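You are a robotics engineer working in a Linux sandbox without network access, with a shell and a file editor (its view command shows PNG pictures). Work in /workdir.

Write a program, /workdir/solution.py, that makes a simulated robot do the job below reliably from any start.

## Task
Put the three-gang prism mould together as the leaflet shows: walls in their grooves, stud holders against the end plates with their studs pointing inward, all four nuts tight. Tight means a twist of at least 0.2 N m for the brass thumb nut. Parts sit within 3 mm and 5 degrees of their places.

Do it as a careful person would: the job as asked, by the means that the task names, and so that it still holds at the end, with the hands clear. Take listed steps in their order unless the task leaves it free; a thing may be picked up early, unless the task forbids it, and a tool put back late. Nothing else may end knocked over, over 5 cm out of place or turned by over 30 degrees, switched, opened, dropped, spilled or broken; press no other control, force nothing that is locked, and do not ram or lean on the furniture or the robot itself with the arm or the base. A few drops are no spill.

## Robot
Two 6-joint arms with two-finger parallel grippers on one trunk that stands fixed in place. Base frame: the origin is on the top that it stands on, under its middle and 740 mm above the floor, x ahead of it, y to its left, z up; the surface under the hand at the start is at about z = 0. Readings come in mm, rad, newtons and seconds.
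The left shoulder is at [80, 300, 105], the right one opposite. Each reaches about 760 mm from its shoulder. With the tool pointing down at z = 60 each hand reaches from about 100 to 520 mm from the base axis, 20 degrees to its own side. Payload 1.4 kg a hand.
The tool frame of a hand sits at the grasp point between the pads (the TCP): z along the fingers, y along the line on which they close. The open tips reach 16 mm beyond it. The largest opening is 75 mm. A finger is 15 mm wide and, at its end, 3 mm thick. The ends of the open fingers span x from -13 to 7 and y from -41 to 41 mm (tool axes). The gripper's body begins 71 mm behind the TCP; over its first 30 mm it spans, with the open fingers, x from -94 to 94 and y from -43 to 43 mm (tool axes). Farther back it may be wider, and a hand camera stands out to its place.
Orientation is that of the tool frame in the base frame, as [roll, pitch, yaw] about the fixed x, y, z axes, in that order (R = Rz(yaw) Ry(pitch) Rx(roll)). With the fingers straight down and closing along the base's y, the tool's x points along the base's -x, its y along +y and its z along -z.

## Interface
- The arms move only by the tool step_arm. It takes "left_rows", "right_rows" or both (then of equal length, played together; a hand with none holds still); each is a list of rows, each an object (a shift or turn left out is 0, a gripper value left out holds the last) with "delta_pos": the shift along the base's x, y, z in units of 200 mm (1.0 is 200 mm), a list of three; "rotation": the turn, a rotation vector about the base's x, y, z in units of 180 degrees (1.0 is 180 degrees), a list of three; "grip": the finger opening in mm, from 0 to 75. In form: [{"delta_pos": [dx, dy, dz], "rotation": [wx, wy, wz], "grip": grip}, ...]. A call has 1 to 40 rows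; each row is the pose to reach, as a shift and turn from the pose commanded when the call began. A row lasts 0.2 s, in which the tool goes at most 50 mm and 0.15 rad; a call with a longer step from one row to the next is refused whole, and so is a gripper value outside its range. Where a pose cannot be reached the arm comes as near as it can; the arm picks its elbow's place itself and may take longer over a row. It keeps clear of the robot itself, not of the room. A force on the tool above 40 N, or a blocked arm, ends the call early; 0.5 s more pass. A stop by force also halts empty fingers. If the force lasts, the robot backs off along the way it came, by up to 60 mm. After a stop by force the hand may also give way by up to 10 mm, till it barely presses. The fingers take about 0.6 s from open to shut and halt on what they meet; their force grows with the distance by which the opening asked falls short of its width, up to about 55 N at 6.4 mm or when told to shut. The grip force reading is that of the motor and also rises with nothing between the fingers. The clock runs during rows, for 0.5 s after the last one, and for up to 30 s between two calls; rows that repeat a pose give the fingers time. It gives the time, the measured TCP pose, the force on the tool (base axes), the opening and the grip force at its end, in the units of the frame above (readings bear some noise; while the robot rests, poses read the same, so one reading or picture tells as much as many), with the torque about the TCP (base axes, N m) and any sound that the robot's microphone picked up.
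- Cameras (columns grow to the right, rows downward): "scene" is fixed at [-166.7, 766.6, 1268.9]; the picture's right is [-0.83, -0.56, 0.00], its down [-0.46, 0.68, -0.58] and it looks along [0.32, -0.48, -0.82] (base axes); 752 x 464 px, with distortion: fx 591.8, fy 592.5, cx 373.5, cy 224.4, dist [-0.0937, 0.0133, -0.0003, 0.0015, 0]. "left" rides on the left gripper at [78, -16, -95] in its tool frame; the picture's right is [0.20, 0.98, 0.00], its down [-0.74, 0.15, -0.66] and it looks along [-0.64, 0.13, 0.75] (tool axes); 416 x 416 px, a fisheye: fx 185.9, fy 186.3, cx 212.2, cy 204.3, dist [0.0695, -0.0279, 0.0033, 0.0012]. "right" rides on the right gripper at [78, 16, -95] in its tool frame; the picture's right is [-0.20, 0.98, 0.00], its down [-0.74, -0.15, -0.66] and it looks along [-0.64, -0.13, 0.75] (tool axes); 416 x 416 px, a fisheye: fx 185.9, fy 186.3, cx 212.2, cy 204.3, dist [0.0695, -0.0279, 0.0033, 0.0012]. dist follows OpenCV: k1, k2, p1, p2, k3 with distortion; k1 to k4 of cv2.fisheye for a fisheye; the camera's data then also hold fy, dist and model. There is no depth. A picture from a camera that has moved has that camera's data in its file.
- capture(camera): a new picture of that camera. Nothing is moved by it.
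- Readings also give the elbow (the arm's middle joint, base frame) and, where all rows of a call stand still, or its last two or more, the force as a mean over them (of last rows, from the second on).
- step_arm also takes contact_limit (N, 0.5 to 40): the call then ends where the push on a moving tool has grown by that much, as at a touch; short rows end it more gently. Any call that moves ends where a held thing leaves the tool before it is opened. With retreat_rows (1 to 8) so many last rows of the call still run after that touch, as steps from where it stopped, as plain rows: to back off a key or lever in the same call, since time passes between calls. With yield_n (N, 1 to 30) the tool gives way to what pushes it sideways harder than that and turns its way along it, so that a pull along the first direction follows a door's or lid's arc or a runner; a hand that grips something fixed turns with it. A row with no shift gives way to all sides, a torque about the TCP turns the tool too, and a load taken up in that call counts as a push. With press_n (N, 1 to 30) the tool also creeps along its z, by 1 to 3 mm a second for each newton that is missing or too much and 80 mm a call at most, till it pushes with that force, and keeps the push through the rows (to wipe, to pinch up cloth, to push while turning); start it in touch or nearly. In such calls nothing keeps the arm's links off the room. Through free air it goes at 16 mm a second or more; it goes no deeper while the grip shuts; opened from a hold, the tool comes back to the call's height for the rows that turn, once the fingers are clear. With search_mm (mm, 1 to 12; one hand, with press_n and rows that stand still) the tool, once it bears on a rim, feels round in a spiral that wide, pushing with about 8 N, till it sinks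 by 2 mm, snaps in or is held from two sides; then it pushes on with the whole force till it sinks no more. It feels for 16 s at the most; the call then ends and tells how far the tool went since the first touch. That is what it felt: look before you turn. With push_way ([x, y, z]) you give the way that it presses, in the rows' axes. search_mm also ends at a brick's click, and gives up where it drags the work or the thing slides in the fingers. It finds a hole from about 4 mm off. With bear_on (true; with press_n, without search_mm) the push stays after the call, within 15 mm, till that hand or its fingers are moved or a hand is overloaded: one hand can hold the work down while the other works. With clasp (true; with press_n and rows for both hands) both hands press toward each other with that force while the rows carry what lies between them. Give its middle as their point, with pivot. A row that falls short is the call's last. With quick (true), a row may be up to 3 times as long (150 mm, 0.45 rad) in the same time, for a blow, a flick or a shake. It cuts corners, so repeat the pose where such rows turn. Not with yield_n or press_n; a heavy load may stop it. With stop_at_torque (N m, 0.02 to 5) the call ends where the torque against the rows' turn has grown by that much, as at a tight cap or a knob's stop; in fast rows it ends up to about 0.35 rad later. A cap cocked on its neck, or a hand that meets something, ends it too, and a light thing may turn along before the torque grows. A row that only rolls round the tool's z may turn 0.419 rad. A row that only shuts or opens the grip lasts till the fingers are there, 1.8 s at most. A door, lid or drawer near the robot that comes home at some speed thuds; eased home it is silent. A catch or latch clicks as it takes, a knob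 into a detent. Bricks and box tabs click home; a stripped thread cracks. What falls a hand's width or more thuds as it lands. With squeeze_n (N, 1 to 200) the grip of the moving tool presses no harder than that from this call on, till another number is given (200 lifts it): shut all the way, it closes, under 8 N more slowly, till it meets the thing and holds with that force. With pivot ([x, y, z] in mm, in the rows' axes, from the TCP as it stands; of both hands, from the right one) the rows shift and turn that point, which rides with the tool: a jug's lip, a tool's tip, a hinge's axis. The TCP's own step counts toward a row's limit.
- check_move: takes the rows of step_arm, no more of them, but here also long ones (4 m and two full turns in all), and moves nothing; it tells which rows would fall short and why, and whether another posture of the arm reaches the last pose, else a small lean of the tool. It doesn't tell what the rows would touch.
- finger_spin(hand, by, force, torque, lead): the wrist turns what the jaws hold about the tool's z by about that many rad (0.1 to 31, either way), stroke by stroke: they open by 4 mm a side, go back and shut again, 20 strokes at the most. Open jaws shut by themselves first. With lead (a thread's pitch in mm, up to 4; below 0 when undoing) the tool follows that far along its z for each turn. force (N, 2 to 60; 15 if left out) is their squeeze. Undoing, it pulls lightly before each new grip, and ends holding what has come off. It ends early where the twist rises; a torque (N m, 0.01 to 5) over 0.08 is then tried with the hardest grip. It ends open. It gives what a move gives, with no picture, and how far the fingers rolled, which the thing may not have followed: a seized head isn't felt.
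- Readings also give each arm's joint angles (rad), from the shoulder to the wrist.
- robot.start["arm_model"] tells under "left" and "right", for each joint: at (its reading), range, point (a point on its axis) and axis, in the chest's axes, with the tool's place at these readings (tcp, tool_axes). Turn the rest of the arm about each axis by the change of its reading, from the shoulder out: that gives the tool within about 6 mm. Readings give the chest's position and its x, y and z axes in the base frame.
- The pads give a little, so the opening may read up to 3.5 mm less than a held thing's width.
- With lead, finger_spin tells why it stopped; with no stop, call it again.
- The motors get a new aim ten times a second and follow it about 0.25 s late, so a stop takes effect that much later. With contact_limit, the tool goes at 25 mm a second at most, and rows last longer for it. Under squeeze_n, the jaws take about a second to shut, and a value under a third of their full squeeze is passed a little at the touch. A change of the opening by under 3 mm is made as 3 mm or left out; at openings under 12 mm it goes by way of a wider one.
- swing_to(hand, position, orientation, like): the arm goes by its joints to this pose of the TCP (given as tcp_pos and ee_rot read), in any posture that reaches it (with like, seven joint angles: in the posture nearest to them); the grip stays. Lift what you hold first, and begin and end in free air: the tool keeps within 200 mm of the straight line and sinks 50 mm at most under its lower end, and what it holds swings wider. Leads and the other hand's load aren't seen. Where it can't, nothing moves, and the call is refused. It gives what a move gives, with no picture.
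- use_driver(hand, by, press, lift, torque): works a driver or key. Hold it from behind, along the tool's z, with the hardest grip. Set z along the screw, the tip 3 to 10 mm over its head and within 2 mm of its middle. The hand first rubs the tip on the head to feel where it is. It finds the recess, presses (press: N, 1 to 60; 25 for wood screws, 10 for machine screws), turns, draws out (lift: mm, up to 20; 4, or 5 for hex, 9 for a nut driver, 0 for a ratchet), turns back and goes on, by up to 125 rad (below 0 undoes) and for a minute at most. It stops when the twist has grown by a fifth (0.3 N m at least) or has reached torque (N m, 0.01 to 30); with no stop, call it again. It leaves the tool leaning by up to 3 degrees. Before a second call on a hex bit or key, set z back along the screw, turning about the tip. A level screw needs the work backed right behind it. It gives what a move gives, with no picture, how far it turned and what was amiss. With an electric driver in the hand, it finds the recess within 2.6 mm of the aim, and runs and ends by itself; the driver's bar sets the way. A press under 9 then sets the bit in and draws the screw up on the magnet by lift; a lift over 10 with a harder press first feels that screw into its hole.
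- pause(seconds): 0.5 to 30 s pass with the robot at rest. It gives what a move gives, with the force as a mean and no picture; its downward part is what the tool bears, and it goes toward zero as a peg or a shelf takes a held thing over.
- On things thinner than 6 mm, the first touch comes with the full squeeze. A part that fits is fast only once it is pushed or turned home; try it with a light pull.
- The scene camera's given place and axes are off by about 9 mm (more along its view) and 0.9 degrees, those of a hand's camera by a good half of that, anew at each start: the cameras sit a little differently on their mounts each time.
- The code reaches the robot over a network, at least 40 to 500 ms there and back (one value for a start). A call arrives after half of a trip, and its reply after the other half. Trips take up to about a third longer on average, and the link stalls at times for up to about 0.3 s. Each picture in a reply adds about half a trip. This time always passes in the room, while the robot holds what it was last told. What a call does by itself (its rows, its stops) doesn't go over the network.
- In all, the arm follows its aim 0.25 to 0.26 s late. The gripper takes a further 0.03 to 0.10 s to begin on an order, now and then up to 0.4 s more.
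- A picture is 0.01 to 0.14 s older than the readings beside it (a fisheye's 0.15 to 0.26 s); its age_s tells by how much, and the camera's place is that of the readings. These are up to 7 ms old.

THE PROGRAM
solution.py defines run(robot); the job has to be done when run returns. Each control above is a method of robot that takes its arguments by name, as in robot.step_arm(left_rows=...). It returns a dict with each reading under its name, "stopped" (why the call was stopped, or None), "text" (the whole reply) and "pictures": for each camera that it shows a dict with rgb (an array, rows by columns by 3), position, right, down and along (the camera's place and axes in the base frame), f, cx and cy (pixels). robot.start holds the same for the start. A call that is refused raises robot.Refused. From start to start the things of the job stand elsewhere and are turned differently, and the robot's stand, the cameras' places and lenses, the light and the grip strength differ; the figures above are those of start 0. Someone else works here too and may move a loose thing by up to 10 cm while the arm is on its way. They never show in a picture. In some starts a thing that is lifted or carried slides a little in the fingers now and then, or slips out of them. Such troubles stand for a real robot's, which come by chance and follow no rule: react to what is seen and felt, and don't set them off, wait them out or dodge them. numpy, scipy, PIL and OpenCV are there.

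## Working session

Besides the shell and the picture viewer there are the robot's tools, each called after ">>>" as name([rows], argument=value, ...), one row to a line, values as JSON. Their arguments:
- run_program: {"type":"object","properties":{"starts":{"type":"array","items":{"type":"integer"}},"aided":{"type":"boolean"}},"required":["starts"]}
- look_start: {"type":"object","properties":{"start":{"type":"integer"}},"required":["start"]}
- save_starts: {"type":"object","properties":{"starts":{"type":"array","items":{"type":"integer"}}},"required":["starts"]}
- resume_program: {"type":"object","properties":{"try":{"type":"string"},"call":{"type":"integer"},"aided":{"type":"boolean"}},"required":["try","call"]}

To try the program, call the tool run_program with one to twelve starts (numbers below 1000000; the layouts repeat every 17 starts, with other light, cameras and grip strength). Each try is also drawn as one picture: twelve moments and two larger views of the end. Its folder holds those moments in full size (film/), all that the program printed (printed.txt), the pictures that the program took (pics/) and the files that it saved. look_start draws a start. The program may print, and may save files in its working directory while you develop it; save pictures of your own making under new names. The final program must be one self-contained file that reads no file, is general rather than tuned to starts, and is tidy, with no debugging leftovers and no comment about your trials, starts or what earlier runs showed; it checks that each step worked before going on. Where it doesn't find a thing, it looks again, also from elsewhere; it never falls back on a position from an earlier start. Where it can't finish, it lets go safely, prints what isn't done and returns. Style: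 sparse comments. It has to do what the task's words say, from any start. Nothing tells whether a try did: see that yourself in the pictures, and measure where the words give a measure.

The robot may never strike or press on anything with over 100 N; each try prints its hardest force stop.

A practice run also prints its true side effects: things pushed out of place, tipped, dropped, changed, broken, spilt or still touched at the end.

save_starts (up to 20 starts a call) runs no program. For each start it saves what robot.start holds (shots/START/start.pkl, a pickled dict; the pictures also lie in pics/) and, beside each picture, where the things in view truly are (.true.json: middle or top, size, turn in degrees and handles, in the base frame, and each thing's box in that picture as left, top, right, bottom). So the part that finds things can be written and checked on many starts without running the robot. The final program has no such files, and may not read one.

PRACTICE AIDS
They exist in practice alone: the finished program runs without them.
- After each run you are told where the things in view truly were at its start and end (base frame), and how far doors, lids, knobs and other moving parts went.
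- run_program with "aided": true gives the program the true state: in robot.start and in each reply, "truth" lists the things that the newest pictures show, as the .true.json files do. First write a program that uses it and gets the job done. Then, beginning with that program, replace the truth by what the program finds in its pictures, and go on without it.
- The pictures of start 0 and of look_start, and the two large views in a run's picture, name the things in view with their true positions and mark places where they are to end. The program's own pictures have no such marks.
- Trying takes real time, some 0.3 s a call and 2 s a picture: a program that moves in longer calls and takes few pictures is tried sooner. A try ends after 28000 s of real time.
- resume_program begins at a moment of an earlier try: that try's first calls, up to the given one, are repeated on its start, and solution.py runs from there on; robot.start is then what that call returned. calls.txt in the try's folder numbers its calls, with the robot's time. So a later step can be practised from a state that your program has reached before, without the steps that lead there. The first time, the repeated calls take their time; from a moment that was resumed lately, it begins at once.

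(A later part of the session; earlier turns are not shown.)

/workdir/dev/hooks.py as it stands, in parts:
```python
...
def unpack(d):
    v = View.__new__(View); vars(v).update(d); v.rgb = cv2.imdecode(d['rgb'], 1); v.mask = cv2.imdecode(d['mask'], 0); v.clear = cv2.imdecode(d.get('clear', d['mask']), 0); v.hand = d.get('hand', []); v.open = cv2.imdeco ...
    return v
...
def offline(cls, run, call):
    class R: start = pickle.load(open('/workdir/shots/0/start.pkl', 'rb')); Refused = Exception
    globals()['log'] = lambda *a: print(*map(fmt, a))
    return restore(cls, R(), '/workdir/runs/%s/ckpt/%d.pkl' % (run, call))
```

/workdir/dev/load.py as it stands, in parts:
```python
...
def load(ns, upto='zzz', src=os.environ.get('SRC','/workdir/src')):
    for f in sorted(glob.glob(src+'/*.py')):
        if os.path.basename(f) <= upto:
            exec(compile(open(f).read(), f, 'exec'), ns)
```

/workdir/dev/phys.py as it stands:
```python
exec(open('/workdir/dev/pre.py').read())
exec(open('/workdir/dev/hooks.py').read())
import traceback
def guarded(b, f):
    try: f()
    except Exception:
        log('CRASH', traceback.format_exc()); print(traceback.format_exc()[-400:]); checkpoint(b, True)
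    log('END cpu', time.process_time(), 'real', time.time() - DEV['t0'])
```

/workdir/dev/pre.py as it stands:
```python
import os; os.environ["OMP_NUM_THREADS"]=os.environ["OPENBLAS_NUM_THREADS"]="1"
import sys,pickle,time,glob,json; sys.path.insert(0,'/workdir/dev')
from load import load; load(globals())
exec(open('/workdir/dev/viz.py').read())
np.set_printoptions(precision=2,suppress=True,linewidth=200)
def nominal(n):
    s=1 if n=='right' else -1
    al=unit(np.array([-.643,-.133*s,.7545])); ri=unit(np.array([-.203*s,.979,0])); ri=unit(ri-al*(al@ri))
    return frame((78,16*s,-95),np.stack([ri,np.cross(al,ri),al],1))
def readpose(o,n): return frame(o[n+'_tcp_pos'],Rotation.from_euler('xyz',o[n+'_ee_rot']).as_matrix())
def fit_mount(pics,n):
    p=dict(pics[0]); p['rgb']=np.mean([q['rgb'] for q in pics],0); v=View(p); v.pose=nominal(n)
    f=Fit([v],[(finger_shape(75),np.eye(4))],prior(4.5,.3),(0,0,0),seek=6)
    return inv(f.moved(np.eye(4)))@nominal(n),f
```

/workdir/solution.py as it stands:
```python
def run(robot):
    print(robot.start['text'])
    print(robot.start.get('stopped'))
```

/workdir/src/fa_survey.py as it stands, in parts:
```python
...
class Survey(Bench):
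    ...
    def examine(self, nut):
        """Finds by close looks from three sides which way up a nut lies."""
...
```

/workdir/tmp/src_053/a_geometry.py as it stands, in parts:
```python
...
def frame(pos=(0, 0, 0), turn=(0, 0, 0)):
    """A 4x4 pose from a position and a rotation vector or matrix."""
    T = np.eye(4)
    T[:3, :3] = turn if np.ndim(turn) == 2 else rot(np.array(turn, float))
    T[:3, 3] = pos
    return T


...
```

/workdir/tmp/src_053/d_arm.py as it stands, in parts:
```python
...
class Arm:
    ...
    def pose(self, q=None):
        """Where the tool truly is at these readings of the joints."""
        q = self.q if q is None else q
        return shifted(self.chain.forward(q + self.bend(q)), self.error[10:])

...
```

```bash
cd /workdir; sed -n 1,449p src/g_handle.py
```

```text
# ---------------------------------------------------------------- taking hold and letting go

def way_out(kind, pose, tool, clear=0):
    """The shift that takes the fingertips well over a part, or back from one that stands on end."""
    if on_end(kind, pose):
        return -BACK * tool[:3, 2]
    tips = apply(tool, [(x, 0, z) for x, _, z in FINGER_OUTLINE])[:, 2].min()
    return Z * (apply(pose, corners_of(kind))[:, 2].max() - tips + 11 + clear)


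def gripped(kind, held):
    """The pose near this one in which the part lies square between the pads."""
    middle, R = apply(held, middle_of(kind)), held[:3, :3]
    face = R[:, np.argmax(np.abs(R[1]))]
    face = unit(Y - R[:, 2] * R[1, 2]) if kind == "nut" else face * np.sign(face[1])
    return frame(middle * (1, 0, 1), rot(np.cross(face, Y)) @ R) @ frame(-middle_of(kind))


class Handler(Survey):
    def reach(self, arm, T, speed=80.0, tries=3, within=0.8):
        """Brings the tool straight to a nearby pose, making up for friction."""
        goal = arm.posture(T)
        lever = np.linalg.norm(arm.chain.jacobian(goal)[:3], axis=0) + 90
        for _ in range(tries):
            miss = goal - arm.q
            way, drag = np.sign(miss), arm.drag(goal)
            off = np.abs(miss) * lever > within / 2
            if np.abs(miss * lever).max() < within:
                break
            if np.abs(miss * lever).max() > 12:
                path = arm.solve(np.array([blend(arm.pose(), T, t) for t in (0.25, 0.5, 0.75, 1)]))[0]
                arm.glide(arm.aim_for(path) + 0.9 * drag * way * off, speed, rest=1)
            else:
                lag = (arm.aim - arm.aim_for(arm.q)) * way
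                arm.play([arm.aim + off * (miss + way * np.where(lag > 0.6 * drag, 0, 0.9 * drag - lag))] * 2)
        log("  reach", gap(arm.pose(), T) / (1, 1, 1, DEG, DEG, DEG))  # dbg

    def lift(self, arm, rise, speed=80.0):
        self.reach(arm, arm.pose(self.raised(arm, arm.q, arm.pose()[2, 3] + rise)), speed, tries=1)

    def sunk(self, part):
        """Whether a loose part lies between the walls of the mould, which hide it from a hand that is over it."""
        middle = apply(inv(self.base.pose) @ part.pose, middle_of(part.kind))
        loose = part.kind in ("holder", "nut") and part.seat is None and all(part is not arm.part for arm in self.arms)
        return loose and bool((np.abs(middle) < (STUD_X, GROOVES[-1], PLATE + HEIGHT)).all())

    def sight(self, arm, part, view, last, spread):
        """A resting part's pose as this arm sees it."""
        if self.sunk(part):
            on_plate = inv(self.base.pose) @ part.pose
            return self.sight_mould(arm, view, last @ inv(on_plate)) @ on_plate
        for widen in (1, 3):
            fit = Fit([view], [(part.shape, last)], widen * spread, apply(last, middle_of(part.kind)), self.scenery(part), seek=4)
            show("sight " + part.kind, view, fit)  # dbg
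            log("sight", part.kind, fit.nudge[:3], fit.nudge[3:] / DEG, fit.support, fit.seen)  # dbg
            if fit.support > 0.6 and fit.seen > 15 and abs((fit.moved(last) - part.pose)[2, 3]) < 12:
                return fit.moved(last)
        self.lose(part)
        raise Trouble("the %s is not where it was" % KINDS[part.kind].name)

    def take_hold(self, arm, part, grasp, width, spare=8):
        """Closes the fingers on a part and gives its pose in the tool's frame, unless a close look at it calls for another plan."""
        planned, least, sunk = part.pose, width + spare, self.sunk(part)
        over = way_out(part.kind, planned, planned @ grasp, 20 * sunk)
        room = lambda: room_for(hand_balls(arm.name, least), (part.pose @ grasp)[None], self.obstacles(part), False)[0]
        arm.grip(min(least + 2 * np.clip(room() - 3, 0, 8), 75))
        self.travel(arm, arm.hover(shifted(planned @ grasp, over), 12))
        view = self.look(arm)
        if not sunk and not self.review(view, apply(planned, middle_of(part.kind)), part):
            return None
        if room() < 0.5 or arm.solve(part.pose @ grasp)[1] < 0.02:
            return None
        if arm.opening > least + 3 + 2 * max(room() - 3, 0):
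            arm.grip(least + 2 * max(room() - 3, 0))
        lean = np.r_[0, 0, 0, part.pose[:3, 0] * 3 * DEG * (part.kind == "holder")]
        seen = self.sight(arm, part, view, part.pose, joined(prior((3, 3, 3.5), (0.6, 0.6, 2)), lean[:, None]))
        self.reach(arm, shifted(seen @ grasp, over), tries=1)
        seen = self.sight(arm, part, self.look(arm), seen, prior(2, (0.4, 0.4, 1)))
        for _ in range(2):
            self.reach(arm, seen @ grasp, within=1.5)
            seen = self.sight(arm, part, self.look(arm), seen, prior(1.8, (0.4, 0.4, 0.8)))
            log("before closing", gap(arm.pose(), seen @ grasp)[:3])  # dbg
            short = np.linalg.norm(gap(arm.pose(), seen @ grasp)[:3])
            if short < 3:
                break
        if short > 12:
            arm.keep_out.append((np.array([[(-12, -40, -12), (12, 40, 12)]], float), seen @ grasp))
            raise Trouble("the %s hand does not get to the %s" % (arm.name, KINDS[part.kind].name))
        held = inv(arm.pose()) @ seen
        arm.grip(0)
        log("closed", arm.width, arm.reply[arm.name + "_grasp_force"])  # dbg
        if not -3 < arm.width - width < 1.5 + (spare - 8) / 4:
            arm.grip(max(arm.width, width) + 8)
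            self.lose(part)
            raise Trouble("the fingers missed the %s" % KINDS[part.kind].name)
        part.handled = True
        return held

    def pick(self, arm, part, grasp, width):
        held = self.take_hold(arm, part, grasp, width)
        if held is not None:
            rise = 48 if self.sunk(part) else 25
            arm.take(part, gripped(part.kind, held))
            self.lift(arm, rise, 50)
            self.sight_held(arm, self.look(arm))

    def tow(self, arm, part, tool, spare, grasp, goal):
        """Grips a part from this pose of the tool, which may swing it round, and drags it over the table to the goal."""
        width = KINDS[part.kind].widths[0]
        if self.take_hold(arm, part, inv(part.pose) @ tool, width, spare) is not None:
            start, end = arm.pose(), shifted(goal @ grasp, 3 * Z)
            part.pose = goal
            arm.follow([blend(start, end, t) for t in np.linspace(0, 1, 20)], 50)
            self.reach(arm, goal @ grasp, tries=2)
            log("TOWED", gap(arm.pose(), goal @ grasp) / (1, 1, 1, DEG, DEG, DEG), arm.force, arm.width)  # dbg
            arm.grip(width + 14)
            self.lift(arm, way_out(part.kind, goal, arm.pose(), 5)[2])

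    def sight_held(self, arm, view):
        """Finds how the part lies in the fingers, in which it may have slid."""
        part, tool = arm.part, arm.pose()
        if arm.width < 3:
            raise Trouble("the %s has left the fingers" % KINDS[part.kind].name)
        R, start = np.kron(np.eye(2), tool[:3, :3]), tool @ arm.taken
        others = [(p.shape, p.pose) for p in self.mould() if p is not self.base]
        fit = Fit([view], [(part.shape, start)], R @ prior((2, 1, 2), (0.6, 1, 0.6)), tool[:3, 3], others)
        if fit.support < 0.75:
            wide = Fit([view], [(part.shape, start)], R @ prior((6, 1, 6), (0.6, 7, 0.6)), tool[:3, 3], others, seek=6)
            log("held wide", (R.T @ wide.nudge) / (1, 1, 1, DEG, DEG, DEG), wide.support, wide.merit, fit.merit)  # dbg
            if wide.merit > fit.merit + 0.1 and wide.support > 0.6:
                fit = wide
                arm.take(part, inv(tool) @ wide.moved(start))
        log("held", (R.T @ fit.nudge) / (1, 1, 1, DEG, DEG, DEG), fit.support, fit.seen, "at", arm.held[:3, 3])  # dbg
        show("held " + part.kind, view, fit)  # dbg
        if fit.support > 0.45:
            arm.held = inv(tool) @ fit.moved(start)
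        part.pose = tool @ arm.held
        return fit.support > 0.45

    def sight_mould(self, arm, view, last=None, slack=1.0, without=None, proof=0.8):
        """The base plate's pose as this arm sees it; the mould is noted anew if it has been moved."""
        tool, start = arm.pose(), self.base.pose if last is None else last
        mould = [p for p in self.mould() if p is not without]
        others = self.scenery(*mould)

        def fitted(base, spread, seek):
            fit = Fit([view], [(p.shape, base @ inv(self.base.pose) @ p.pose) for p in mould], spread, tool[:3, 3], others, seek=seek)
            log("mould", fit.nudge[:3], fit.nudge[3:] / DEG, fit.support, fit.seen)  # dbg
            show("mould", view, fit)  # dbg
            return fit.support * (fit.seen > 30), fit.moved(base)

        moved = lambda T: np.linalg.norm(gap(self.base.pose, T)[:2]) > 11 or abs(gap(self.base.pose, T)[5]) > 3.5 * DEG
        loose = lambda base: joined(2 * ARM_SLACK, about(prior((8, 8, 0), (0, 0, 3)), base[:3, 3], tool[:3, 3]))
        support, seen = fitted(start, slack * ARM_SLACK, 3)
        if support < 0.6:
            support, seen = max((support, seen), fitted(start, loose(start), 8), key=lambda entry: entry[0])
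        if support < 0.5 or support < proof + 0.2 and moved(seen):
            near = view.open - blot(view, view.open.copy(), start[None, :3, 3], 110)
            for _, T in Hunt(view, "base", lambda _: 0, self.rng).run(view.open if not near.any() else near, count=5000)[:4]:
                T = T @ frame(turn=Z * np.pi * (T[:3, 0] @ start[:3, 0] < 0))
                support, seen = max((support, seen), fitted(T, loose(T), 5), key=lambda entry: entry[0])
        if support < (proof if moved(seen) else 0.5):
            raise Trouble("the mould is not to be made out")
        if moved(seen):
            log("MOULD MOVED", gap(self.base.pose, seen))  # dbg
            self.base.pose = flat_pose(seen[0, 3], seen[1, 3], 0, yaw_of(seen))
            for part in self.mould()[1:]:
                part.pose = self.base.pose @ part.seat
        return seen

    def offset(self, arm, seat, base=None, slack=1.0):
        """The base plate as the arm sees it, and how far the held part is from a seat on it."""
        view = self.look(arm)
        if not self.sight_held(arm, view) and base is None:
            raise Trouble("the %s is not to be made out in the fingers" % KINDS[arm.part.kind].name)
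        if base is None:
            arm.take(arm.part, arm.held)
        base = self.sight_mould(arm, view, base, slack)
        d = gap(seat, inv(base) @ arm.pose() @ arm.held)
        log("OFFSET", d[:3], d[3:] / DEG, arm.force)  # dbg
        return base, d

    def come_over(self, arm, seat, start):
        """Carries the held part to a pose over its seat, and gives the base plate as the arm sees it there."""
        for _ in range(3):
            self.travel(arm, arm.hover(shifted(self.base.pose @ start @ inv(arm.held), -6 * Z), 6), 150)
            base, d = self.offset(arm, start)
            if np.linalg.norm(d[:2]) < 12 and np.abs(d[3:]).max() < 4 * DEG:
                break
        tool = seat[None] @ inv(arm.held)
        room = room_for(hand_balls(arm.name, arm.width), self.base.pose @ tool, self.obstacles(arm.part))[0]
        if room < -1.5 or arm.solve(base @ tool)[1][0] < 0:
            raise Blocked("the %s cannot be set in as it is held" % KINDS[arm.part.kind].name)
        return base

    def line_up(self, arm, seat, height):
        """Brings the held part just over the mouth of its seat, each time from the same side of every joint's friction."""
        base = self.come_over(arm, seat, shifted(seat, Z * (height + 18)))
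        J = arm.chain.jacobian(arm.q)
        side = np.array([1, np.sign(J[2, 1]), np.sign(J[2, 2]), -np.sign(J[2, 2]) * np.sign(J[3:, 2] @ J[3:, 3]),
                         -np.sign(J[:2, 0] @ J[:2, 4]), -np.sign(J[5, 0] * J[5, 5])])
        lag = -side * arm.drag(arm.q)
        for attempt in range(5):
            goal = arm.posture(base @ shifted(seat, Z * (height + (3.5 if attempt else 10))) @ inv(arm.held))
            stroke = side * (2 * arm.drag(goal) + 0.013)
            arm.play([arm.aim_for(goal) + lag + stroke * t for t in (1, 1, 0.6, 0.3, 0.1, 0, 0)])
            base, d = self.offset(arm, seat, base, 0.5)
            if d[2] > height + 1.5 or not attempt:
                lag = np.clip(arm.aim - arm.aim_for(arm.q), -0.08, 0.08)
            aside = np.linalg.norm(d[:2]) + 80 * abs(d[5]) * (arm.part.kind != "nut")
            if aside < 1.2 and d[2] < height + 7 and np.abs(d[3:5]).max() < 0.012:
                break
        return base, d

    def dip(self, arm, seat):
        """Dips the held holder edgewise into its bay and turns it square, which centres it between the walls."""
        stage = lambda angle, z: seat @ frame((0, 9 * abs(angle), z), Z * angle)
        angles = np.array([55, -55, 45, -45, 35, -35]) * DEG
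        tools = np.array([self.base.pose @ stage(angle, 30) for angle in angles]) @ inv(arm.held)
        costs = hold_costs(arm, tools, self.obstacles(arm.part), 30, arm.width) - 5 * np.abs(angles)
        if costs.min() == np.inf:
            raise Blocked("there is no room to turn a stud holder over its bay")
        angle = angles[np.argmin(costs)]
        base = self.come_over(arm, seat, stage(angle, HEIGHT + 18))
        for _ in range(3):
            self.reach(arm, base @ stage(angle, HEIGHT + 5) @ inv(arm.held), tries=2)
            base, d = self.offset(arm, stage(angle, HEIGHT + 5), base, 0.5)
            if np.linalg.norm(d[:2]) < 2.5:
                break
        self.reach(arm, base @ stage(angle, HEIGHT - 11) @ inv(arm.held), 40, tries=2)
        arm.follow([base @ stage(a, HEIGHT - 11) @ inv(arm.held) for a in np.linspace(angle, 0, 8)], 100)
        log("DIP", angle / DEG, gap(seat, inv(base) @ arm.pose() @ arm.held) / (1, 1, 1, DEG, DEG, DEG), arm.force)  # dbg
        return base, np.r_[0, 0, HEIGHT - 11, 0, 0, 0]

    def wiggle(self, arm, radius=4.5, turns=3, grow=1.0):
        """Presses the held part lightly on what is under it while it goes round in a ring that grows or shrinks, and yaws to and fro."""
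        t = np.r_[np.zeros(3), np.linspace(0, 1, 11 * turns), 1]
        size = np.where(t % 1 > 0, 0.75 + grow * (t - 0.5) / 2, 0)
        phase = 2 * np.pi * turns * t
        d = size[:, None] * np.c_[radius * np.cos(phase), radius * np.sin(phase), np.zeros((len(t), 3)), 0.016 * np.sin(1.4 * phase)]
        arm.press([arm.chain.inverse(nudged(arm.chain.forward(arm.aim), row))[0] for row in d], 1.5)

    def insert(self, arm, seat):
        """Lowers the held part all the way into a seat; gives the base plate as the arm sees it, and the part's offset."""
        K, holder = KINDS[arm.part.kind], arm.part.kind == "holder"
        for _ in range(4):
            base, d = self.dip(arm, seat) if holder else self.line_up(arm, seat, K.depth)
            for _ in range(4):
                self.wiggle(arm, grow=-1.5 if holder else 1)
                before, (base, d) = min(d[2], K.depth), self.offset(arm, seat, base)
                log("RESULT", arm.part.kind, d[:3], d[3:] / DEG)  # dbg
                stalled, lean = d[2] > before - 2, np.abs(d[3:5]).max() / (2 if holder else 1)
                astray = np.linalg.norm(d[:2]) > (12 if holder else 4.5)
                if d[2] < (5.5 if stalled else 2.5) and lean < 2.5 * DEG and not astray:
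                    return base, d
                if stalled or astray or lean > 3.5 * DEG:
                    break
                self.reach(arm, base @ shifted(seat, Z * (d[2] + 2)) @ inv(arm.held), tries=1)
            self.lift(arm, K.depth + 18 - d[2], 50)
        raise Trouble("the %s does not go in" % K.name)

    def let_go(self, arm, pose, seat=None, spare=10, clear=5):
        part, held, away = arm.part, arm.held, way_out(arm.part.kind, arm.pose() @ arm.held, arm.pose(), clear)
        part.pose, part.seat = pose, seat
        arm.take(None, None)
        if on_end(part.kind, pose):
            log("on end", gap(pose, arm.pose() @ held) / (1, 1, 1, DEG, DEG, DEG))  # dbg
            self.reach(arm, shifted(pose, Z * (arm.pose() @ held - pose)[2, 3]) @ inv(held), tries=2)
            arm.grip(np.minimum(arm.width + np.array([-3, 0, 3, 10, 30]), 75))
            self.reach(arm, shifted(arm.pose(), away), 40, tries=1)
        else:
            arm.grip(arm.width + spare)
            self.lift(arm, away[2])

    def set_down(self, arm, pose):
        """Stands the held part at a place, unless a look shows that this is not free."""
        part = arm.part
        self.travel(arm, arm.hover(shifted(pose, 15 * Z) @ inv(arm.held), 7), 150)
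        view = self.look(arm)
        self.sight_held(arm, view)
        same = self.review(view, pose[:3, 3])
        if not same or room_for(part_balls(part.kind, 0), shifted(pose, Z)[None], self.obstacles(part), False)[0] < 0.5:
            raise Blocked("the place for the %s is not free" % KINDS[part.kind].name)
        self.reach(arm, shifted(pose, 6 * Z) @ inv(arm.held), tries=2)
        arm.press([arm.aim] * 9, 3)
        T = arm.pose() @ arm.held
        log("set down", gap(pose, T) / (1, 1, 1, DEG, DEG, DEG))  # dbg
        self.let_go(arm, nudged(pose, gap(pose, T) * (1, 1, 0, 0, 0, 1)))
        part.doubtful = part.kind == "nut" and (pose[2, 2] < 0.99 or self.setbacks > 0)

    # ------------------------------------------------------------ choosing arms and grasps

    def hold_table(self, part, pose, lift, spare, strain=5):
        """The twins of a pose of the part, and for each arm, twin and grasp what it costs to hold the part so."""
        K, poses = KINDS[part.kind], twins(part.kind, pose)
        tools, tall = poses[:, None] @ K.grasps, on_end(part.kind, pose)
        return poses, np.array([hold_costs(arm, tools, self.obstacles(part), lift, K.widths + spare, strain, tall) for arm in self.arms])

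    def holds(self, part, pose, lift, spare):
        """For each arm and grasp, the least cost of holding the part at this pose, varied after setbacks, and the twin to hold."""
        poses, costs = self.hold_table(part, pose, lift, spare)
        whim = self.setbacks * (self.rng.random() + self.rng.random((2, 1)) + self.rng.random(costs[:, 0].shape))
        return costs.min(1) + KINDS[part.kind].costs / 2 + whim, poses[costs.argmin(1)]

    def strokes(self, nut, pose):
        """For each arm and grasp, the longest clockwise turn of a nut at this pose, and the twin at which it starts."""
        for strain in (2.5, 0):
            poses, costs = self.hold_table(nut, pose, 20, 20, strain)
            free, spans = (costs < 1.2) & KINDS["nut"].seating, np.zeros(costs.shape)
            run = free
            for step in range(1, 19):
                run = run & np.roll(free, step, 1)
                spans += run * 10 * DEG
            if spans.max() > 1.3:
                break
        return spans.max(1), poses[(spans - 0.01 * np.minimum(costs, 9)).argmax(1)]

    def seat_holds(self, part, seat):
        K = KINDS[part.kind]
        if part.kind == "nut":
            spans, poses = self.strokes(part, self.base.pose @ seat)
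            return np.where(spans > 1, 3 / np.maximum(spans, 1), np.inf) + K.costs, poses
        costs, poses = self.holds(part, self.base.pose @ seat, K.depth + 14, 5)
        return np.where(K.seating, costs + 2 * K.costs, np.inf), poses

    def spots(self, part, rest):
        """Poses in which a part can be put down on the table or on the bare base plate."""
        poses = [flat_pose(x, y, 0, yaw * DEG) for x in range(110, 520, 30) for y in range(-480, 481, 30) for yaw in range(0, 360, 20)]
        if part.kind == "end":
            poses += [self.base.pose @ flat_pose(x, 0, PLATE, yaw * DEG) for x in (-30, 0, 30) for yaw in (70, 90, 110, 250, 270, 290)]
        poses, feet = np.array(poses), apply(rest, part_balls(part.kind, 0)[:, :3])
        feet = np.c_[feet, np.full(len(feet), 60 * on_end(part.kind, rest))][feet[:, 2] < 1][::3]
        poses = poses[self.on_bench(apply(poses, feet[:, :3]), 50).all(1)]
        room = np.concatenate([room_for(feet, chunk, self.obstacles(part, self.base), False) for chunk in np.array_split(poses, 20)])
        off_plate = room_for(feet, poses, [(self.base.shape.boxes, self.base.pose)], False)
        return poses[(room > 20) & ((off_plate > 20) | (poses[:, 2, 3] > 0))] @ rest

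    def best_spot(self, part, rest, *legs):
        """Where to put a part down so that it costs least to hold it in one way, as (cost, arm, grasp, opening), of each leg."""
        def costs(poses, obstacles):
            return [np.array([cost + hold_costs(arm, poses @ grasp, obstacles, 45, opening, tall=tall)
                              for cost, arm, grasp, opening in leg]) for leg in legs]

        spots, tall = self.spots(part, rest), on_end(part.kind, rest)
        reach = sum(c.min(0) for c in costs(spots, None))
        order = np.argsort(reach)[:np.isfinite(reach).sum()]
        for chosen in (order[:400:5], order[1::len(order) // 300 + 1]) if len(order) > 1 else ():
            tables = costs(spots[chosen], self.obstacles(part))
            total = sum(c.min(0) for c in tables) + self.setbacks * self.rng.random(len(chosen))
            best = np.argmin(total)
            if np.isfinite(total[best]):
                return total[best], spots[chosen[best]], np.argmin(tables[0][:, best])
        return np.inf, None, 0

    def relay(self, part, here, starts, rest, onward):
        """The best move of a part to a place from which it can be taken on in one of the onward ways."""
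        K, here = KINDS[part.kind], np.where(off_table(part.kind, rest), here, np.inf)
        ways = [(a, g) for a in (0, 1) for g in np.argsort(here[a])[:6] if np.isfinite(here[a, g])]
        if not ways or not onward:
            return (np.inf,)
        cost, spot, first = self.best_spot(part, rest, [(here[a, g], self.arms[a], K.grasps[g], K.widths[g] + 8) for a, g in ways], onward)
        return cost + 4, part, starts[ways[first]], *ways[first], spot, False

    def righting(self, kind, rest, stage):
        """The ways of holding a part that has been put down like this, in which it can be brought to the next stage."""
        K, lying = KINDS[kind], twins(kind, self.rested(kind, rest, 14))[::18] if kind == "nut" else twins(kind, rest)
        fit = np.flatnonzero(off_table(kind, lying[0]) & np.any([off_table(kind, goal) for goal in stage], 0))
        return [(K.costs[g] / 4, arm, inv(rest) @ twin @ K.grasps[g], K.widths[g] + 8)
                for arm, twin, g in product(self.arms, lying, fit[np.argsort(K.costs[fit])[:6]])]

    def plan(self, kind, seat):
        """The next move towards filling a seat: the part, the arm, the grasp's number, where it goes, and whether that is the seat."""
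        K, parts = KINDS[kind], [p for p in self.parts if p.kind == kind and p.seat is None]
        if not parts:
            return None
        there, goals = self.seat_holds(max(parts, key=self.sunk), seat)
        heres = [(part, *self.holds(part, part.pose, 45, 8)) for part in parts]
        heres = sorted([(part, here - 20 * self.sunk(part), starts) for part, here, starts in heres], key=lambda entry: entry[1].min())
        options = []
        for part, here, starts in heres:
            a, g = np.unravel_index(np.argmin(here + there), here.shape)
            options.append((here[a, g] + there[a, g], part, starts[a, g], a, g, goals[a, g], True))
        onward = [(there[a, g], self.arms[a], K.grasps[g], K.widths[g] + 8)
                  for a in (0, 1) for g in np.argsort(there[a])[:6] if there[a, g] < np.inf]
        for part, here, starts in heres[:3]:
            if min(option[0] for option in options) > here.min() + there.min() + 4:
                options.append(self.relay(part, here, starts, np.eye(4), onward))
        for stage, rests in zip([[np.eye(4)]] + STAGES[kind], STAGES[kind]):
            for rest in rests if min(option[0] for option in options) == np.inf else ():
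                options += [self.relay(part, here, starts, rest, self.righting(kind, rest, stage)) for part, here, starts in heres[:2]
                            if kind == "nut" or abs(part.pose[2] - rest[2]).max() > 0.3]
        best = min(options, key=lambda option: option[0])
        if best[0] == np.inf:
            return None
        _, part, part.pose, a, g, goal, final = best
        log("PLAN", kind, best[0], self.arms[a].name, part.pose[:3, 3], K.grasps[g][:3, 2], goal[:3, 3], final, np.array([o[0] for o in options]))  # dbg
        return part, self.arms[a], g, goal, final

    def tow_goal(self, arm, part, start, grasp):
        """The cost and pose of the best place for picking a part up that it can be dragged to straight from the start."""
        K, tool, obstacles = KINDS[part.kind], start @ grasp, self.obstacles(part)
        body, hand = part_balls(part.kind, 0), hand_balls(arm.name, K.widths[0])
        body = body[body[:, 2] == 0] + (0, 0, 5, 0)
        swing = room_for(body, np.array([blend(part.pose, start, t) for t in np.linspace(0, 1, 8)]), obstacles, False)
        rooms = lambda tools: np.array([room_for(body, tools @ inv(grasp), obstacles, False), room_for(hand, tools, obstacles, False)])
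        first = rooms(tool[None])
        if swing.min() < min(swing[0] - 1, 6) or first[1, 0] < 5:
            return np.inf, None
        moves = np.c_[self.rng.uniform(-260, 260, (2500, 2)), np.zeros((2500, 3)), self.rng.normal(0, 0.5, 2500)]
        lengths = np.linalg.norm(moves[:, :2], axis=1)
        risks = lengths / 150 + np.abs(moves[:, 5]) + hold_costs(arm, np.array([nudged(tool, move) for move in moves]), None, 35, 0, 0)
        for t in np.linspace(1, 0.05, 20):
            alive, last = np.flatnonzero(risks < np.inf), t == 1
            if not len(alive):
                return np.inf, None
            tools = np.array([nudged(tool, t * move) for move in moves[alive]])
            room = rooms(tools)
            free = (room > np.minimum(first - 1 + t * lengths[alive] / 12, [[14], [20]])).all(0)
            free &= self.on_bench(apply(tools @ inv(grasp), body[:, :3]), 20 * last).all(1)
            risks[alive] += np.where(free, 3 / np.maximum(room, 1).min(0), np.inf)
            risks[alive[free]] += hold_costs(arm, tools[free], obstacles, 35 * last, K.widths[0] + 8 + 6 * last, 0)
        goals, risks = np.array([nudged(tool, move) for move in moves])[risks < np.inf] @ inv(grasp), risks[risks < np.inf]
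        some = np.flatnonzero(K.seating)[::3]
        plain = inv(start) @ twins(part.kind, start)[:, None] @ K.grasps[some]
        costs = np.min([hold_costs(other, goals[:, None, None] @ plain, None, 45, 0) + K.costs[some] / 2 for other in self.arms], (0, 2, 3))
        options = [(self.holds(part, goals[i], 45, 8)[0].min() + risks[i], goals[i]) for i in np.argsort(costs + risks)[:8]]
        log("tow goals", len(goals), np.isfinite(costs).sum(), first.T, np.sort(risks)[:3])  # dbg
        return min(options, key=lambda option: option[0], default=(np.inf, None))

    def plan_tow(self, kind):
        """A way to drag one of the parts that cannot be picked up where they lie."""
        options = []
        loose = [p for p in self.parts if p.kind == kind and kind in TOWS and p.seat is None]
        for part in [p for p in loose if p.pose[2, 3] < 1 and p.pose[2, 2] > 0.99]:
            for arm, skew in product(self.arms, range(-30, 31, 10)):
                (holds, costs), spare = TOWS[kind], 9 + abs(skew)
                starts = np.array([turned(part.pose, tool[:3, 3], Z * skew * DEG) for tool in part.pose @ holds])
                costs = costs / 8 + abs(skew) / 8 + hold_costs(arm, starts @ holds, self.obstacles(), 35, KINDS[kind].widths[0] + spare)
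                costs += self.setbacks * self.rng.random(len(costs))
                options += [(costs[g], arm, part, starts[g], holds[g], spare) for g in np.argsort(costs)[:3] if costs[g] < np.inf]
        plans = []
        for cost, arm, part, start, grasp, spare in sorted(options, key=lambda option: option[0])[:14]:
            onward, goal = self.tow_goal(arm, part, start, grasp) if len(plans) < 4 else (np.inf, None)
            if onward < np.inf:
                log("PLAN TOW", kind, cost, onward, arm.name, part.pose[:3, 3], grasp[:3, 3], grasp[:3, 2], spare, goal[:2, 3], yaw_of(goal) / DEG, yaw_of(part.pose) / DEG)  # dbg
                plans.append((cost + onward, (arm, part, start @ grasp, spare, grasp, goal)))
        return min(plans, key=lambda plan: plan[0])[1] if plans else None
```

```bash
cd /workdir; (timeout 560 python3 tmp/w14.py 0 > tmp/w14a.txt 2>&1 &  timeout 560 python3 tmp/w14.py 1 > tmp/w14b.txt 2>&1; wait); cat tmp/w14a.txt tmp/w14b.txt
```

```text
0 ('043_start68', 89) ErE rWWWW rHHHHrHrH BB NNNN  missing 0 103s
2 ('043_start70', 83) ErE WWWW rHHHHrHrH BB NNNN  missing 0 95s
4 ('043_start72', 88) ErE WWWW HHHHHH BB NNNN  missing 0 57s
6 ('043_start74', 92) rErE WrWrWW HHHHHH BB NNNN  missing 0 66s
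8 ('036_start59', 84) EE WWWW rHrHrHrHrHrH rBB NNNN  missing 0 100s
10 ('036_start61', 83) ErE WWWW HHHHHrH BB NNNN  missing 0 64s
1 ('043_start86', 80) trEtrE WWWtW HrHrHHfHfH BtB NNNN  missing 0 144s
3 ('043_start71', 76) ErE WrWrWrW HHHHHfH BB NNNN  missing 0 68s
5 ('043_start73', 103) ErE WWWW HHHHHH BB NNNN  missing 0 65s
7 ('043_start75', 87) ErE rWrWWW rHHHHHH BB NNNN  missing 0 71s
9 ('036_start60', 88) ErE WWWrW rHHHHHrH BB NNNN  missing 0 86s
13 ('043_start64', 91) ErE WWWW rHHHHHrH BB NNNN  missing 0 84s
```

```bash
cd /workdir; (timeout 560 python3 tmp/w4.py > tmp/w4a.txt 2>&1 &  SRC=/workdir/tmp/src_052 timeout 560 python3 tmp/w4.py > tmp/w4b.txt 2>&1; wait); tail -8 tmp/w4a.txt; tail -8 tmp/w4b.txt
```

```text
PLAN holder -9.18 right [ 375.62 -130.85   12.97] [ 0.    0.59 -0.81] [ 260. -390.    0.] False [  inf -9.18]
stud side bay rrrrrrrrrrrrrrrr 2.3
back bay rrrrrr 1.7
upright bay rrDDrrrrDDrr 1.8
lean bay rrrrrrrr 2.9
nut bay rDDDrrDDDrrDDDrrDDDr 6.2
nut side rrrrrrrrrrrr 9.2
nut over rr 6.5
PLAN holder -9.17 right [ 375.62 -130.85   12.97] [ 0.    0.59 -0.81] [ 260. -420.    0.] False [  inf -9.17]
stud side bay rrrrrrrrrrrrrrrr 2.3
back bay rrrrrr 1.6
upright bay rrDDrrrrDDrr 1.7
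lean bay rrrrrrrr 2.8
nut bay rDDDrrDDDrrDDDrrDDDr 3.5
nut side rrrrrrrrrrrr 9.1
nut over -- 1.2
```

```bash
cd /workdir; cp -r src tmp/src_056; python3 dev/build.py tmp/built.py; python3 tmp/unused.py tmp/built.py; awk 'length>140{print FILENAME": "FNR": "length}' tmp/built.py; wc tmp/built.py; grep -n -E "#|\blog\(|\bshow\(|checkpoint|open\(|print\(" tmp/built.py; head -20 tmp/built.py; ls runs/052_start99; cat dev/build.py; ls -t tmp/*.py | head -40
```

```text
attrs never read []
defs never used ['__init__']
globals never used []
undefined []
  2670  18095 142236 tmp/built.py
18:# ---------------------------------------------------------------- geometry
177:# ---------------------------------------------------------------- shapes of the parts (mm)
336:# The hand, in the tool's frame. A finger's points are (x, thickness from its pad, z).
359:# ---------------------------------------------------------------- pictures and edge fitting
446:        r, g, b = np.moveaxis(np.log(cv2.GaussianBlur(self.image(), (0, 0), 0.8) + 6), -1, 0)
653:# ---------------------------------------------------------------- looking for parts all over a picture
657:# Turns about its x (degrees) in which a part can lie on a flat top, the usual one first.
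718:    dark = cv2.morphologyEx(np.log(sample(view.image(), uv).mean(-1) + 6), cv2.MORPH_BLACKHAT, disc(19))
831:# ---------------------------------------------------------------- one arm
836:# Joint offsets (rad), give of the four loaded joints (rad per N m) and shift of the arm's foot (mm).
841:# The room round the arms' feet and behind the mast that the robot keeps its hands out of.
1050:# ---------------------------------------------------------------- room to move, grasps
1119:# The ways in which a part that has fallen over is put down on its way back to upright, stage by stage, the last stage first.
1120:# A nut may be let go 12 degrees short of upright or of its rim, and then tips the rest of the way.
1123:# How far the hand keeps back from a part that stands on end, before and after it holds it.
1208:# Grasps anywhere along a long part, which do for dragging it.
1253:# ---------------------------------------------------------------- the bench: what stands where, and how to get about
1404:    # ------------------------------------------------------------ calibration
1478:# ---------------------------------------------------------------- finding the parts
1571:    # ------------------------------------------------------------ where to look
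1640:    # ------------------------------------------------------------ what the pictures show
1838:# ---------------------------------------------------------------- taking hold and letting go
2111:    # ------------------------------------------------------------ choosing arms and grasps
2267:# ---------------------------------------------------------------- the job
2269:# Torques at the hand (N m); both leave a margin over the nuts' 0.2 N m for the friction of the joints.
2271:# A holder as it is first let go in its bay, in the frame of its seat.
2329:    # ------------------------------------------------------------ stud holders
2399:    # ------------------------------------------------------------ nuts
2493:    # ------------------------------------------------------------ the order of work, and what is done about troubles
2628:        # Drawing down one end of a bar may ease the nut at its other end.
2656:            print("The mould is not finished: %s." % reason)
2660:                    print("Not in place%s: %d x %s" % (" and tight" * (kind == "nut"), count, KINDS[kind].name))
2662:            print("The mould is put together and its four nuts are tight.")
2666:            print("The hands are not clear: %s." % trouble)
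"""Puts the three-gang prism mould together.

The arms are calibrated on the base plate, the bench is surveyed with the hand cameras, and each part is then picked,
lined up and set in by fitting its edges to close pictures. The order is end plates, walls, stud holders, bars, nuts.
"""
from functools import cached_property, lru_cache
from itertools import islice, product

import cv2
import numpy as np
from scipy.spatial import ConvexHull, cKDTree
from scipy.spatial.transform import Rotation

X, Y, Z = np.eye(3)
DEG = np.pi / 180


# ---------------------------------------------------------------- geometry

def unit(v):
calls.txt
ckpt
dbg
film
film.png
log.txt
pics
printed.txt
solution.py
import glob,sys
head='''"""Puts the three-gang prism mould together.

The arms are calibrated on the base plate, the bench is surveyed with the hand cameras, and each part is then picked,
lined up and set in by fitting its edges to close pictures. The order is end plates, walls, stud holders, bars, nuts.
"""
'''
body=''.join(l for f in sorted(glob.glob('/workdir/src/*.py')) for l in open(f) if not l.rstrip().endswith('# dbg'))
open(sys.argv[1] if len(sys.argv)>1 else '/workdir/solution.py','w').write(head+body)
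tmp/built.py
tmp/ex2.py
tmp/e1.py
tmp/nut_wrapper.py
tmp/blk.py
tmp/n8.py
tmp/w15.py
tmp/e72.py
tmp/n7.py
tmp/e71.py
tmp/n6.py
tmp/n5.py
tmp/n4.py
tmp/e70.py
tmp/n3.py
tmp/n2.py
tmp/n1.py
tmp/k1.py
tmp/e64.py
tmp/unused.py
tmp/e63.py
tmp/e62.py
tmp/e61.py
tmp/e60.py
tmp/b5.py
tmp/b4.py
tmp/b3.py
tmp/b2.py
tmp/b1.py
tmp/w14.py
tmp/w13.py
tmp/w12.py
tmp/w11.py
tmp/x3.py
tmp/x2.py
tmp/w10.py
tmp/x1.py
tmp/w9.py
tmp/e4.py
tmp/w8.py
```

```bash
cd /workdir; cat > tmp/ex3.py <<'E'
exec(open('/workdir/dev/phys.py').read())
import glob
run = '053_start93'
ck = sorted(int(os.path.basename(f)[:-4]) for f in glob.glob('runs/%s/ckpt/*.pkl' % run))
fs = sorted(glob.glob('runs/%s/dbg/*examine*.pkl' % run))
globals()['show'] = lambda *a, **k: 0
for i in (3, 15):
    b = offline(Job, run, ck[0])
    ds = [pickle.load(open(f, 'rb')) for f in fs[i:i + 3]]
    views = iter([unpack(d['view']) for d in ds])
    b.visit = lambda arm, postures: 0
    b.look = lambda arm: next(views)
    nut = [p for p in b.parts if p.kind == 'nut'][0]
    b.parts = [p for p in b.parts if p.kind != 'nut' or p is nut]
    nut.pose = frame(ds[0]['centre'] - NUT_BODY)
    b.examine(nut); print(nut.pose.round(2), nut in b.parts)
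b.visit = lambda arm, postures: None
b.examine(nut); print(nut in b.parts)
E
python3 tmp/ex3.py && python3 dev/build.py && python3 -c "
import runpy; m = runpy.run_path('solution.py'); print(m['run'])"
```

```text
EXAMINED 1.00 [0.917, 0.904, 1.001] [ 0. -0. -1.] 0.83 [284.96 -77.88   6.02] [-0.    0.01 -1.  ] [0.7  0.7  0.72]
[[  1.     0.    -0.   284.96]
 [  0.    -1.     0.   -77.9 ]
 [ -0.    -0.    -1.    16.  ]
 [  0.     0.     0.     1.  ]] True
EXAMINED 0.80 [0.802, 0.761, 0.801] [ 0.   -0.16  0.99] 0.88 [ 382.3  -201.62   11.76] [ 0. -0.  1.] [0.7  0.7  0.71]
[[   1.     -0.      0.    382.29]
 [   0.      1.     -0.   -201.61]
 [  -0.      0.      1.      0.  ]
 [   0.      0.      0.      1.  ]] True
EXAMINED 0.00 [0.0, 0.0, 0.0] [0. 0. 1.] 0.00 [ 382.29 -201.61   10.65] [0. 0. 1.] []
LOST nut [ 382.29 -201.61    0.  ]
False
<function run at 0x7f8d9aecf920>
```

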